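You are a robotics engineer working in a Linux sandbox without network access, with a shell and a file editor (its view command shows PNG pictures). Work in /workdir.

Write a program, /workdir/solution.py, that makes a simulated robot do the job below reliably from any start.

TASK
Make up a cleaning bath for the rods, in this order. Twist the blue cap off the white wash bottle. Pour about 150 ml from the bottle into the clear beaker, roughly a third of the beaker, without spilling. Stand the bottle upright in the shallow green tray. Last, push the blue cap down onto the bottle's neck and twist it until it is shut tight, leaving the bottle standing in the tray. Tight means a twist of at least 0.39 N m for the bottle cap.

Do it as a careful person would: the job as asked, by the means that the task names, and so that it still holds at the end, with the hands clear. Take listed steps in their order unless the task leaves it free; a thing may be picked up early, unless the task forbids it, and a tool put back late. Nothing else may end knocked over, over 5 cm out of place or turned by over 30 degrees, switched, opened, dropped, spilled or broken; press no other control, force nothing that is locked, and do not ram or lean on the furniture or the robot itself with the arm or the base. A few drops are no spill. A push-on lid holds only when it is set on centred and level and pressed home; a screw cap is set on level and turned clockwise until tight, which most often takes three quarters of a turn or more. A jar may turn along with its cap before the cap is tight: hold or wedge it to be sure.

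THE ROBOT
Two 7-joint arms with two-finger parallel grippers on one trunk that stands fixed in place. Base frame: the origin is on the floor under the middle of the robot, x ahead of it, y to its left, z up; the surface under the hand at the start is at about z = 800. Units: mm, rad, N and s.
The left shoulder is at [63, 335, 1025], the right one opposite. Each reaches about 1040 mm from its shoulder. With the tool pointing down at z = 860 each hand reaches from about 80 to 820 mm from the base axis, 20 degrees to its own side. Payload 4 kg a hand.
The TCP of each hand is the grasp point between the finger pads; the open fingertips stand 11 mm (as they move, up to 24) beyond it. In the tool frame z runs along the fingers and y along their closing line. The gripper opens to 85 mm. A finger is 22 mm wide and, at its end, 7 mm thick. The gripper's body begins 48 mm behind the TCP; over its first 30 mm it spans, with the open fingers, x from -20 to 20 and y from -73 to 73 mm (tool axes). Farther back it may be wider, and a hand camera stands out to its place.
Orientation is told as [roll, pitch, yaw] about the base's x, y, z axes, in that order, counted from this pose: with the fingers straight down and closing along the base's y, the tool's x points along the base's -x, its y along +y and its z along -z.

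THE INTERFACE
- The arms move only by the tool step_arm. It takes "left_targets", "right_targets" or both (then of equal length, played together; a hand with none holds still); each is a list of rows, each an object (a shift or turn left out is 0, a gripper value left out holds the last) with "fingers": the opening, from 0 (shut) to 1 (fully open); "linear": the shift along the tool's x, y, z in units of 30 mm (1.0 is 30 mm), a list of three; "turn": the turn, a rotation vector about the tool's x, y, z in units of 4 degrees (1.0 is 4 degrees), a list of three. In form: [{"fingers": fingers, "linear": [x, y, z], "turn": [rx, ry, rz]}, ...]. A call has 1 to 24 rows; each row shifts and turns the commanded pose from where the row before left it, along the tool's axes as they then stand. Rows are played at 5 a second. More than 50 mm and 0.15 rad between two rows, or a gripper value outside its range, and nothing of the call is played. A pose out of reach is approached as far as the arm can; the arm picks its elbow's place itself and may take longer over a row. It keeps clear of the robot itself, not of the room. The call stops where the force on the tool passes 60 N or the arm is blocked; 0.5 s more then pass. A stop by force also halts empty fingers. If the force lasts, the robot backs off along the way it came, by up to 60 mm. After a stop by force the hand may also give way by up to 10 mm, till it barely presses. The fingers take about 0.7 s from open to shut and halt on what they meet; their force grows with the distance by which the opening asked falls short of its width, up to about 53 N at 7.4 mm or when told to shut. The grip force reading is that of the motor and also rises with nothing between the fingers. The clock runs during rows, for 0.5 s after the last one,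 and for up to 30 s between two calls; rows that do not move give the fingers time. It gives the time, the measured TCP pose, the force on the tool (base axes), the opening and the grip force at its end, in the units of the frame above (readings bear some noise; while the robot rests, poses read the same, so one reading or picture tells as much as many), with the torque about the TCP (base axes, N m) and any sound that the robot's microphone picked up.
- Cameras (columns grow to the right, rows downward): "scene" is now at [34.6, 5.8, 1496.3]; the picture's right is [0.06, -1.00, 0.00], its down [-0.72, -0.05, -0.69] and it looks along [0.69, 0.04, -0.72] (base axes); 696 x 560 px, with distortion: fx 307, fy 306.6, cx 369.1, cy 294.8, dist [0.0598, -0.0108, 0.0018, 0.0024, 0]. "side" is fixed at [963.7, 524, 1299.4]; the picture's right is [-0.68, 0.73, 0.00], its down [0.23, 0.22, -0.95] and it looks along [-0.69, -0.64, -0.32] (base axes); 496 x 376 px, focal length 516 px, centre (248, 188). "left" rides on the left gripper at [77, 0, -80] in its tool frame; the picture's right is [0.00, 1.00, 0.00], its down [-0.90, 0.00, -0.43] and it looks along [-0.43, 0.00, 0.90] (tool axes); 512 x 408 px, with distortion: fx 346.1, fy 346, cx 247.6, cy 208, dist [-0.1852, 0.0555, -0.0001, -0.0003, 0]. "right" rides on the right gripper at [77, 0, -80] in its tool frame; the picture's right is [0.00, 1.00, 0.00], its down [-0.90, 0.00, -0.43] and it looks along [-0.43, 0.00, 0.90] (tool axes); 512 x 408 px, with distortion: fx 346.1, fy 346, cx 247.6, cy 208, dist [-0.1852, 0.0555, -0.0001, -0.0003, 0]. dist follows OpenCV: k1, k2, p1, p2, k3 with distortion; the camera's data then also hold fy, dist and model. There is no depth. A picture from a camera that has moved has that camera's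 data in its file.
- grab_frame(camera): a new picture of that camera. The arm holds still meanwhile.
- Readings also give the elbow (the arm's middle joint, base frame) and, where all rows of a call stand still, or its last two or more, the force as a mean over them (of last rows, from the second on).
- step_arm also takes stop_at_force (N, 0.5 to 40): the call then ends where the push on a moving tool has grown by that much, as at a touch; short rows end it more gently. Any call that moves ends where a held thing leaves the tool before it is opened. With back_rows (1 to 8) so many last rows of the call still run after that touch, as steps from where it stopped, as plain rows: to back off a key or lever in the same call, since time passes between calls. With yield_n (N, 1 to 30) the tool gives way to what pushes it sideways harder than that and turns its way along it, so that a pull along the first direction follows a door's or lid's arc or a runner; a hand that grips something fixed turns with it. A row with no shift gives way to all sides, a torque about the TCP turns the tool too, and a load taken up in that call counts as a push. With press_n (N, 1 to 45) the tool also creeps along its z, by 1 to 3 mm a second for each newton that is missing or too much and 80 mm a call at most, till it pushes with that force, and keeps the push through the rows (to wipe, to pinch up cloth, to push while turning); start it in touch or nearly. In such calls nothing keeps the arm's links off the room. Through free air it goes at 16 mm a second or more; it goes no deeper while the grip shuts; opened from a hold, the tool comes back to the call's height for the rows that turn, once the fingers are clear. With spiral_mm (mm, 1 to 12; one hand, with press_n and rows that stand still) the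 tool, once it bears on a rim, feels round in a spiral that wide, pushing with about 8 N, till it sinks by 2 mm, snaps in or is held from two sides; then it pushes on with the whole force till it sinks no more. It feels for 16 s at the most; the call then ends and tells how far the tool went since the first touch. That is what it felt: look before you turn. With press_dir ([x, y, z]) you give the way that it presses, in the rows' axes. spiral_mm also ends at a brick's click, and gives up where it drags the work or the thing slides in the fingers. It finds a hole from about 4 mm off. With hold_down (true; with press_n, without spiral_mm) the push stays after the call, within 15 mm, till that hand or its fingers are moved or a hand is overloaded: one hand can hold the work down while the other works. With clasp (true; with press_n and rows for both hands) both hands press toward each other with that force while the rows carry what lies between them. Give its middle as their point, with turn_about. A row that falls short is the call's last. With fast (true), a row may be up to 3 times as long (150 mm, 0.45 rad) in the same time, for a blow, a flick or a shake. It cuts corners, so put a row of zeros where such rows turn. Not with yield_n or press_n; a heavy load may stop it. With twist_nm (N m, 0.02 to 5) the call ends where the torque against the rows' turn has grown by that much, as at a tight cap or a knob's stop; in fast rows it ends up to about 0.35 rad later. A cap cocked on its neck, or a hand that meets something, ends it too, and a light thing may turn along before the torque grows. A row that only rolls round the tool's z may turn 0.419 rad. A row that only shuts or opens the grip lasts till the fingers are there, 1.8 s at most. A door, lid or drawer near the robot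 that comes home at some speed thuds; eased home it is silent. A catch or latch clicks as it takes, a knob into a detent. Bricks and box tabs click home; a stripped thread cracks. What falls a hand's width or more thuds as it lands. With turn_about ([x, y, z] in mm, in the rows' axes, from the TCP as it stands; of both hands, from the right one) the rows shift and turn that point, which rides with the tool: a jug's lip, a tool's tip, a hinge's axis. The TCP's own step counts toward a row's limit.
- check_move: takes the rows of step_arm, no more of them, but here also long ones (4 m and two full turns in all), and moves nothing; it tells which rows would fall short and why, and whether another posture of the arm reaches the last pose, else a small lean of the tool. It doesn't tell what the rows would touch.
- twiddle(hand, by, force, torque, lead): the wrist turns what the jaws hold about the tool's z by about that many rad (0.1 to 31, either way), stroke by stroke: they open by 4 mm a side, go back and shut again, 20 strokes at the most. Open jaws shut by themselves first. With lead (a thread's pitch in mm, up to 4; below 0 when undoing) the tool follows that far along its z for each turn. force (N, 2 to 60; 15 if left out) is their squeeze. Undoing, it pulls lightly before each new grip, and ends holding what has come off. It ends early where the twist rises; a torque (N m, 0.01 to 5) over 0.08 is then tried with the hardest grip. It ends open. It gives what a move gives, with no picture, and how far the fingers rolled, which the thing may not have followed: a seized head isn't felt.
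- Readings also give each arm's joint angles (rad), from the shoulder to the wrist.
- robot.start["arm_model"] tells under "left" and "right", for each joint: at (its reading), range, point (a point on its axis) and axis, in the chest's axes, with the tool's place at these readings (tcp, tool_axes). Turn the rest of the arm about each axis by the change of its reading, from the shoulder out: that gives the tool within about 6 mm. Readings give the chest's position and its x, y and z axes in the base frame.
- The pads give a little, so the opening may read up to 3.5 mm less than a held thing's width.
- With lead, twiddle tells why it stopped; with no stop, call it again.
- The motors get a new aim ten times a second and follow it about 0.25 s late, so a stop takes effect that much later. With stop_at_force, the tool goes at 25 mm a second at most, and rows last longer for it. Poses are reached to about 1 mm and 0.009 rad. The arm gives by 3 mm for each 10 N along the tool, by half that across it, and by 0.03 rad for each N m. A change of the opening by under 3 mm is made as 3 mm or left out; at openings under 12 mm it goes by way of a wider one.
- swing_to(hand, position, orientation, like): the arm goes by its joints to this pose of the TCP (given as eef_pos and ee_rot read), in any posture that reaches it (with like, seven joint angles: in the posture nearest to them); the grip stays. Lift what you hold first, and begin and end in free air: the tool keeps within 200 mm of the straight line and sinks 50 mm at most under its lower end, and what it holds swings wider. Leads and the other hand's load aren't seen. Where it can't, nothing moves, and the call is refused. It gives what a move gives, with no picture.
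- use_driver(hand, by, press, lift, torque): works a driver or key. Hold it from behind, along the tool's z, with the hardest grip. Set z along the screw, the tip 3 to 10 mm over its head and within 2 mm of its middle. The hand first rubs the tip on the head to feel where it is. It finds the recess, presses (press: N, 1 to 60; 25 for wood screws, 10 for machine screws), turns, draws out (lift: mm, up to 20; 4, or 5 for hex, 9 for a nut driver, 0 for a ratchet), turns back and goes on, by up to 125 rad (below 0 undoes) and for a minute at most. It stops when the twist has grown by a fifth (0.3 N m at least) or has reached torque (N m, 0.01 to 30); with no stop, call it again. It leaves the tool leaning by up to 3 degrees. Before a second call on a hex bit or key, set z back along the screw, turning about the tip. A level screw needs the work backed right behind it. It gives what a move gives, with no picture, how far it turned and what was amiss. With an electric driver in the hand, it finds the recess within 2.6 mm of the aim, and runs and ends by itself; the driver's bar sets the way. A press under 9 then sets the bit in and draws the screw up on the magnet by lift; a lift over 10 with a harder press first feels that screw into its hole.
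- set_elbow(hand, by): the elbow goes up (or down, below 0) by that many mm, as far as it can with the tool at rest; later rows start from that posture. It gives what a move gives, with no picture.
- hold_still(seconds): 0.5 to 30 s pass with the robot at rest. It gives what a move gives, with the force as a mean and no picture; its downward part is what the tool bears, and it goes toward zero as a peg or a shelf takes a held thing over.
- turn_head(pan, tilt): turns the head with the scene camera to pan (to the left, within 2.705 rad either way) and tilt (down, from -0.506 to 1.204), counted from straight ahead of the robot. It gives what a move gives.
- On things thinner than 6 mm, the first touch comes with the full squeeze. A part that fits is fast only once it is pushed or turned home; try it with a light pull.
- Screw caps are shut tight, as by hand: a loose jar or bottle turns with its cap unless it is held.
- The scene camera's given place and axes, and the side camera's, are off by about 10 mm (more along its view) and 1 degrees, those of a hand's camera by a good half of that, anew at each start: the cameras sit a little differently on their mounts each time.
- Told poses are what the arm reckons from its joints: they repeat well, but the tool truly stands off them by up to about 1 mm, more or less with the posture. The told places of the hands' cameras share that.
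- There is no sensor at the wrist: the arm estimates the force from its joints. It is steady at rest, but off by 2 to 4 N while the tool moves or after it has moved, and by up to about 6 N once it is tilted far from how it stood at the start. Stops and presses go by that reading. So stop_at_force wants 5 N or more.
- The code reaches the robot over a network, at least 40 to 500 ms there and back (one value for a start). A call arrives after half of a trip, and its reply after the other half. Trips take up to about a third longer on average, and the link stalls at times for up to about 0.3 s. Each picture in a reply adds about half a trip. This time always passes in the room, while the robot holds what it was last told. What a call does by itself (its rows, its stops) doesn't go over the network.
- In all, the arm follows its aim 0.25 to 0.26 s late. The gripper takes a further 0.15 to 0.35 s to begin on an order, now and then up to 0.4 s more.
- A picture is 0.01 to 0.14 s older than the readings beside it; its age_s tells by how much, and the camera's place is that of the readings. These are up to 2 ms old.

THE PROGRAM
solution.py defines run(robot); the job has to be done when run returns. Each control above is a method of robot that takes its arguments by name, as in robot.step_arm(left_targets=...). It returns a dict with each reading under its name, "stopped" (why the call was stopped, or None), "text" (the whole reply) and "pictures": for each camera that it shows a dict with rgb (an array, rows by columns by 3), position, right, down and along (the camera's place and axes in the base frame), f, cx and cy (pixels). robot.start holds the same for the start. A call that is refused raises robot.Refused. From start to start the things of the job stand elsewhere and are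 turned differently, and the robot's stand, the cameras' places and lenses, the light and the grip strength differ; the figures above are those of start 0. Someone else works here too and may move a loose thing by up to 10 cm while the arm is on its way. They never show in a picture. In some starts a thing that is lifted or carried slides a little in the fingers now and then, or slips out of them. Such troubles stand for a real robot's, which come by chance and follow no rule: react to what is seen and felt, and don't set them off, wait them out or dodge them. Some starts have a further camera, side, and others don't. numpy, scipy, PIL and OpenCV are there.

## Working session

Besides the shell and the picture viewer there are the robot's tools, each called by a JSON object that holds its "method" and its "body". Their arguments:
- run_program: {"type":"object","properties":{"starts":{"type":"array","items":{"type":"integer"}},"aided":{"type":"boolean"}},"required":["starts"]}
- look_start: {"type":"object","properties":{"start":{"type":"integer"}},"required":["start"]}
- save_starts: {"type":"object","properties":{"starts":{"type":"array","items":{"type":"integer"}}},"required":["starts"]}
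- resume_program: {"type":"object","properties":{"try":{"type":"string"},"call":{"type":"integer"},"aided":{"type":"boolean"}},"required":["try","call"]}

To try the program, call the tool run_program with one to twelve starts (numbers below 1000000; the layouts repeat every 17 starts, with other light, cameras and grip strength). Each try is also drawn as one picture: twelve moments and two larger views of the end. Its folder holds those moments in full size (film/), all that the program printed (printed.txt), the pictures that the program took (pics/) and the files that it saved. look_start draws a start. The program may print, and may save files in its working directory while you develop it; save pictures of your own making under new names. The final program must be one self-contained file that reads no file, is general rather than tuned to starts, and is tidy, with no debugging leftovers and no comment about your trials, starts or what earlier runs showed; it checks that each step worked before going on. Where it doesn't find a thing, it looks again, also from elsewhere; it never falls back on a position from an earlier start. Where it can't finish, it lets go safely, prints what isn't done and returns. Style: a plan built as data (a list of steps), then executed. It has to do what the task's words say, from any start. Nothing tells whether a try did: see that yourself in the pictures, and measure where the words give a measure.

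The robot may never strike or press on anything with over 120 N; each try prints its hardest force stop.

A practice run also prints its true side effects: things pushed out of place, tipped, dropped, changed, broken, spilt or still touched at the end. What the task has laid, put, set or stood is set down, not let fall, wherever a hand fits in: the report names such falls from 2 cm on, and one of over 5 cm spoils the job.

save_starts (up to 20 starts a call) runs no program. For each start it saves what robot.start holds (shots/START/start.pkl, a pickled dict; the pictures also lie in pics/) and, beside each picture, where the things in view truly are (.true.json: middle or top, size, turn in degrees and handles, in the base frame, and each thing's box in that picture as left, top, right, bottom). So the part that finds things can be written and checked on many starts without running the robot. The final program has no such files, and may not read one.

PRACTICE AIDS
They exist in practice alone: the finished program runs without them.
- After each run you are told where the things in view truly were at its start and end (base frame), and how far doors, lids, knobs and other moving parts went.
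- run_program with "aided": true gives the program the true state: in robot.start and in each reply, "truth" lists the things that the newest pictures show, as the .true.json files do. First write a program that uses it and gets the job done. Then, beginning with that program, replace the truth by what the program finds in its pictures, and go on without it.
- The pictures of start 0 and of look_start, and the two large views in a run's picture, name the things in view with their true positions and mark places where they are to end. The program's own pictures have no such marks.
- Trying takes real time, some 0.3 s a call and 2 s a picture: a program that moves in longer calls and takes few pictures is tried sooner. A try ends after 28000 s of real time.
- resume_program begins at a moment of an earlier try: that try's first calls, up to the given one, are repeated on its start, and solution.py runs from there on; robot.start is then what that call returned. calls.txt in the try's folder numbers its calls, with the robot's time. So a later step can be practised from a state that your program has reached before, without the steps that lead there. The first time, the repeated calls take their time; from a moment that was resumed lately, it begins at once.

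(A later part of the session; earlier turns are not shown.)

```bash
cd /workdir/dev; python3 t_lv6.py 034; grep -c "slid" ../runs/03[124]_*/printed.txt | grep -v ":0"; cmp ../solution.py final_v2.py && echo same; grep -n -E "open\(|note\(|pickle|truth" ../solution.py
```

```text
034_start111023 81 81 [673.3   73.35 800.  ] 0.7 [670.0, 70.0, 855.0] Done, with about 162 ml in the beaker.
034_start119009 81 81 [657.05 182.42 800.  ] 0.75 [655.0, 184.0, 855.0] Done, with about 168 ml in the beaker.
034_start238003 88 88 [656.74 109.84 800.  ] 0.73 [656.0, 110.0, 855.0] Done, with about 158 ml in the beaker.
034_start442005 81 81 [588.04  74.68 800.  ] 0.64 [585.0, 73.0, 855.0] Done, with about 156 ml in the beaker.
034_start510000 88 88 [429.24 148.57 800.  ] 0.59 [425.0, 145.0, 855.0] Done, with about 161 ml in the beaker.
034_start561012 81 81 [685.78 138.9  800.  ] 0.56 [685.0, 138.0, 855.0] Done, with about 156 ml in the beaker.
034_start629001 93 93 [758.14 185.48 800.  ] 0.7 [756.0, 189.0, 855.0] Done, with about 157 ml in the beaker.
034_start731002 88 88 [487.14  84.83 800.  ] 0.83 [487.0, 89.0, 855.0] Done, with about 160 ml in the beaker.
034_start782008 81 81 [644.4  133.33 800.  ] 0.57 [644.0, 136.0, 855.0] Done, with about 149 ml in the beaker.
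034_start85004 99 99 [547.74 139.75 800.  ] 0.6 [546.0, 144.0, 855.0] Done, with about 153 ml in the beaker.
034_start901010 81 81 [310.97   5.97 800.  ] 0.82 [309.0, 6.0, 855.0] Done, with about 155 ml in the beaker.
034_start986007 88 88 [597.04 -89.47 800.  ] 0.85 [594.0, -85.0, 855.0] Done, with about 158 ml in the beaker.
../runs/031_start170018/printed.txt:2
../runs/031_start170036/printed.txt:1
../runs/031_start170054/printed.txt:1
../runs/031_start170090/printed.txt:1
../runs/031_start170180/printed.txt:1
../runs/034_start629001/printed.txt:1
../runs/034_start85004/printed.txt:1
same
```

View /workdir/pics/m.png

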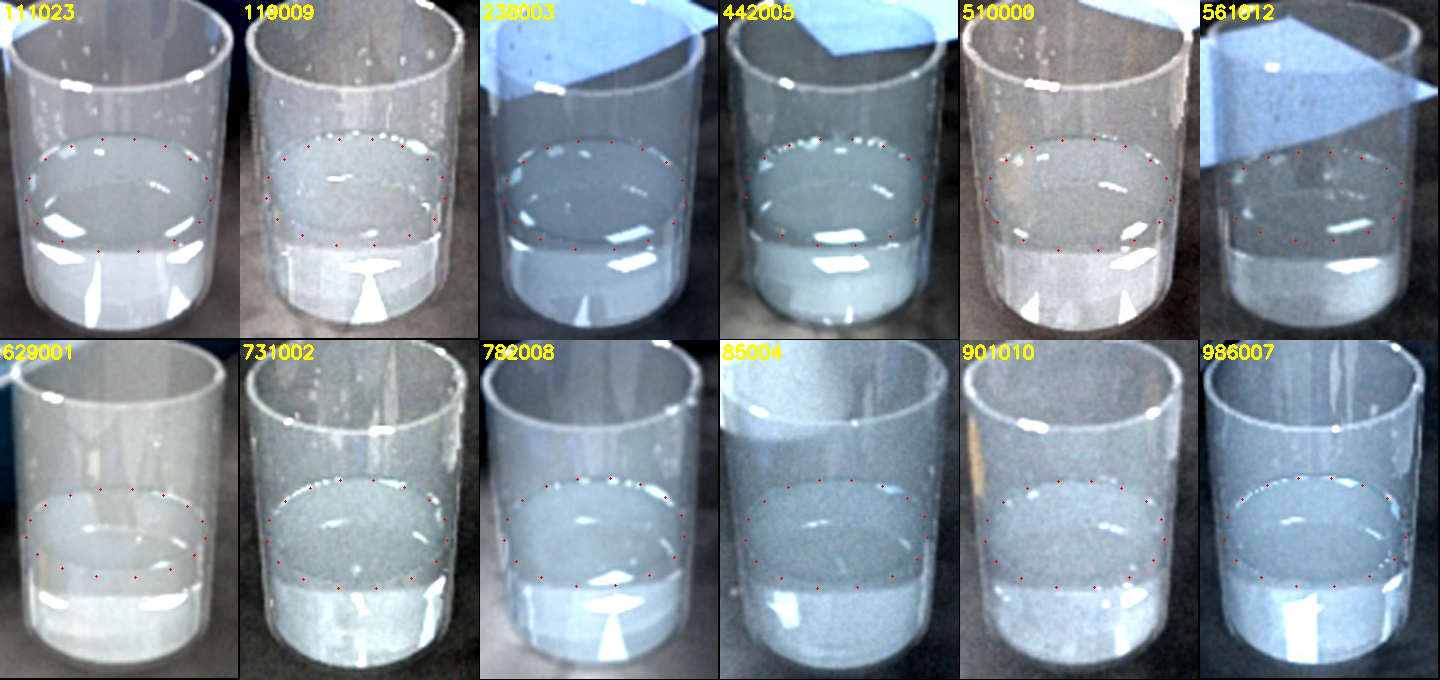

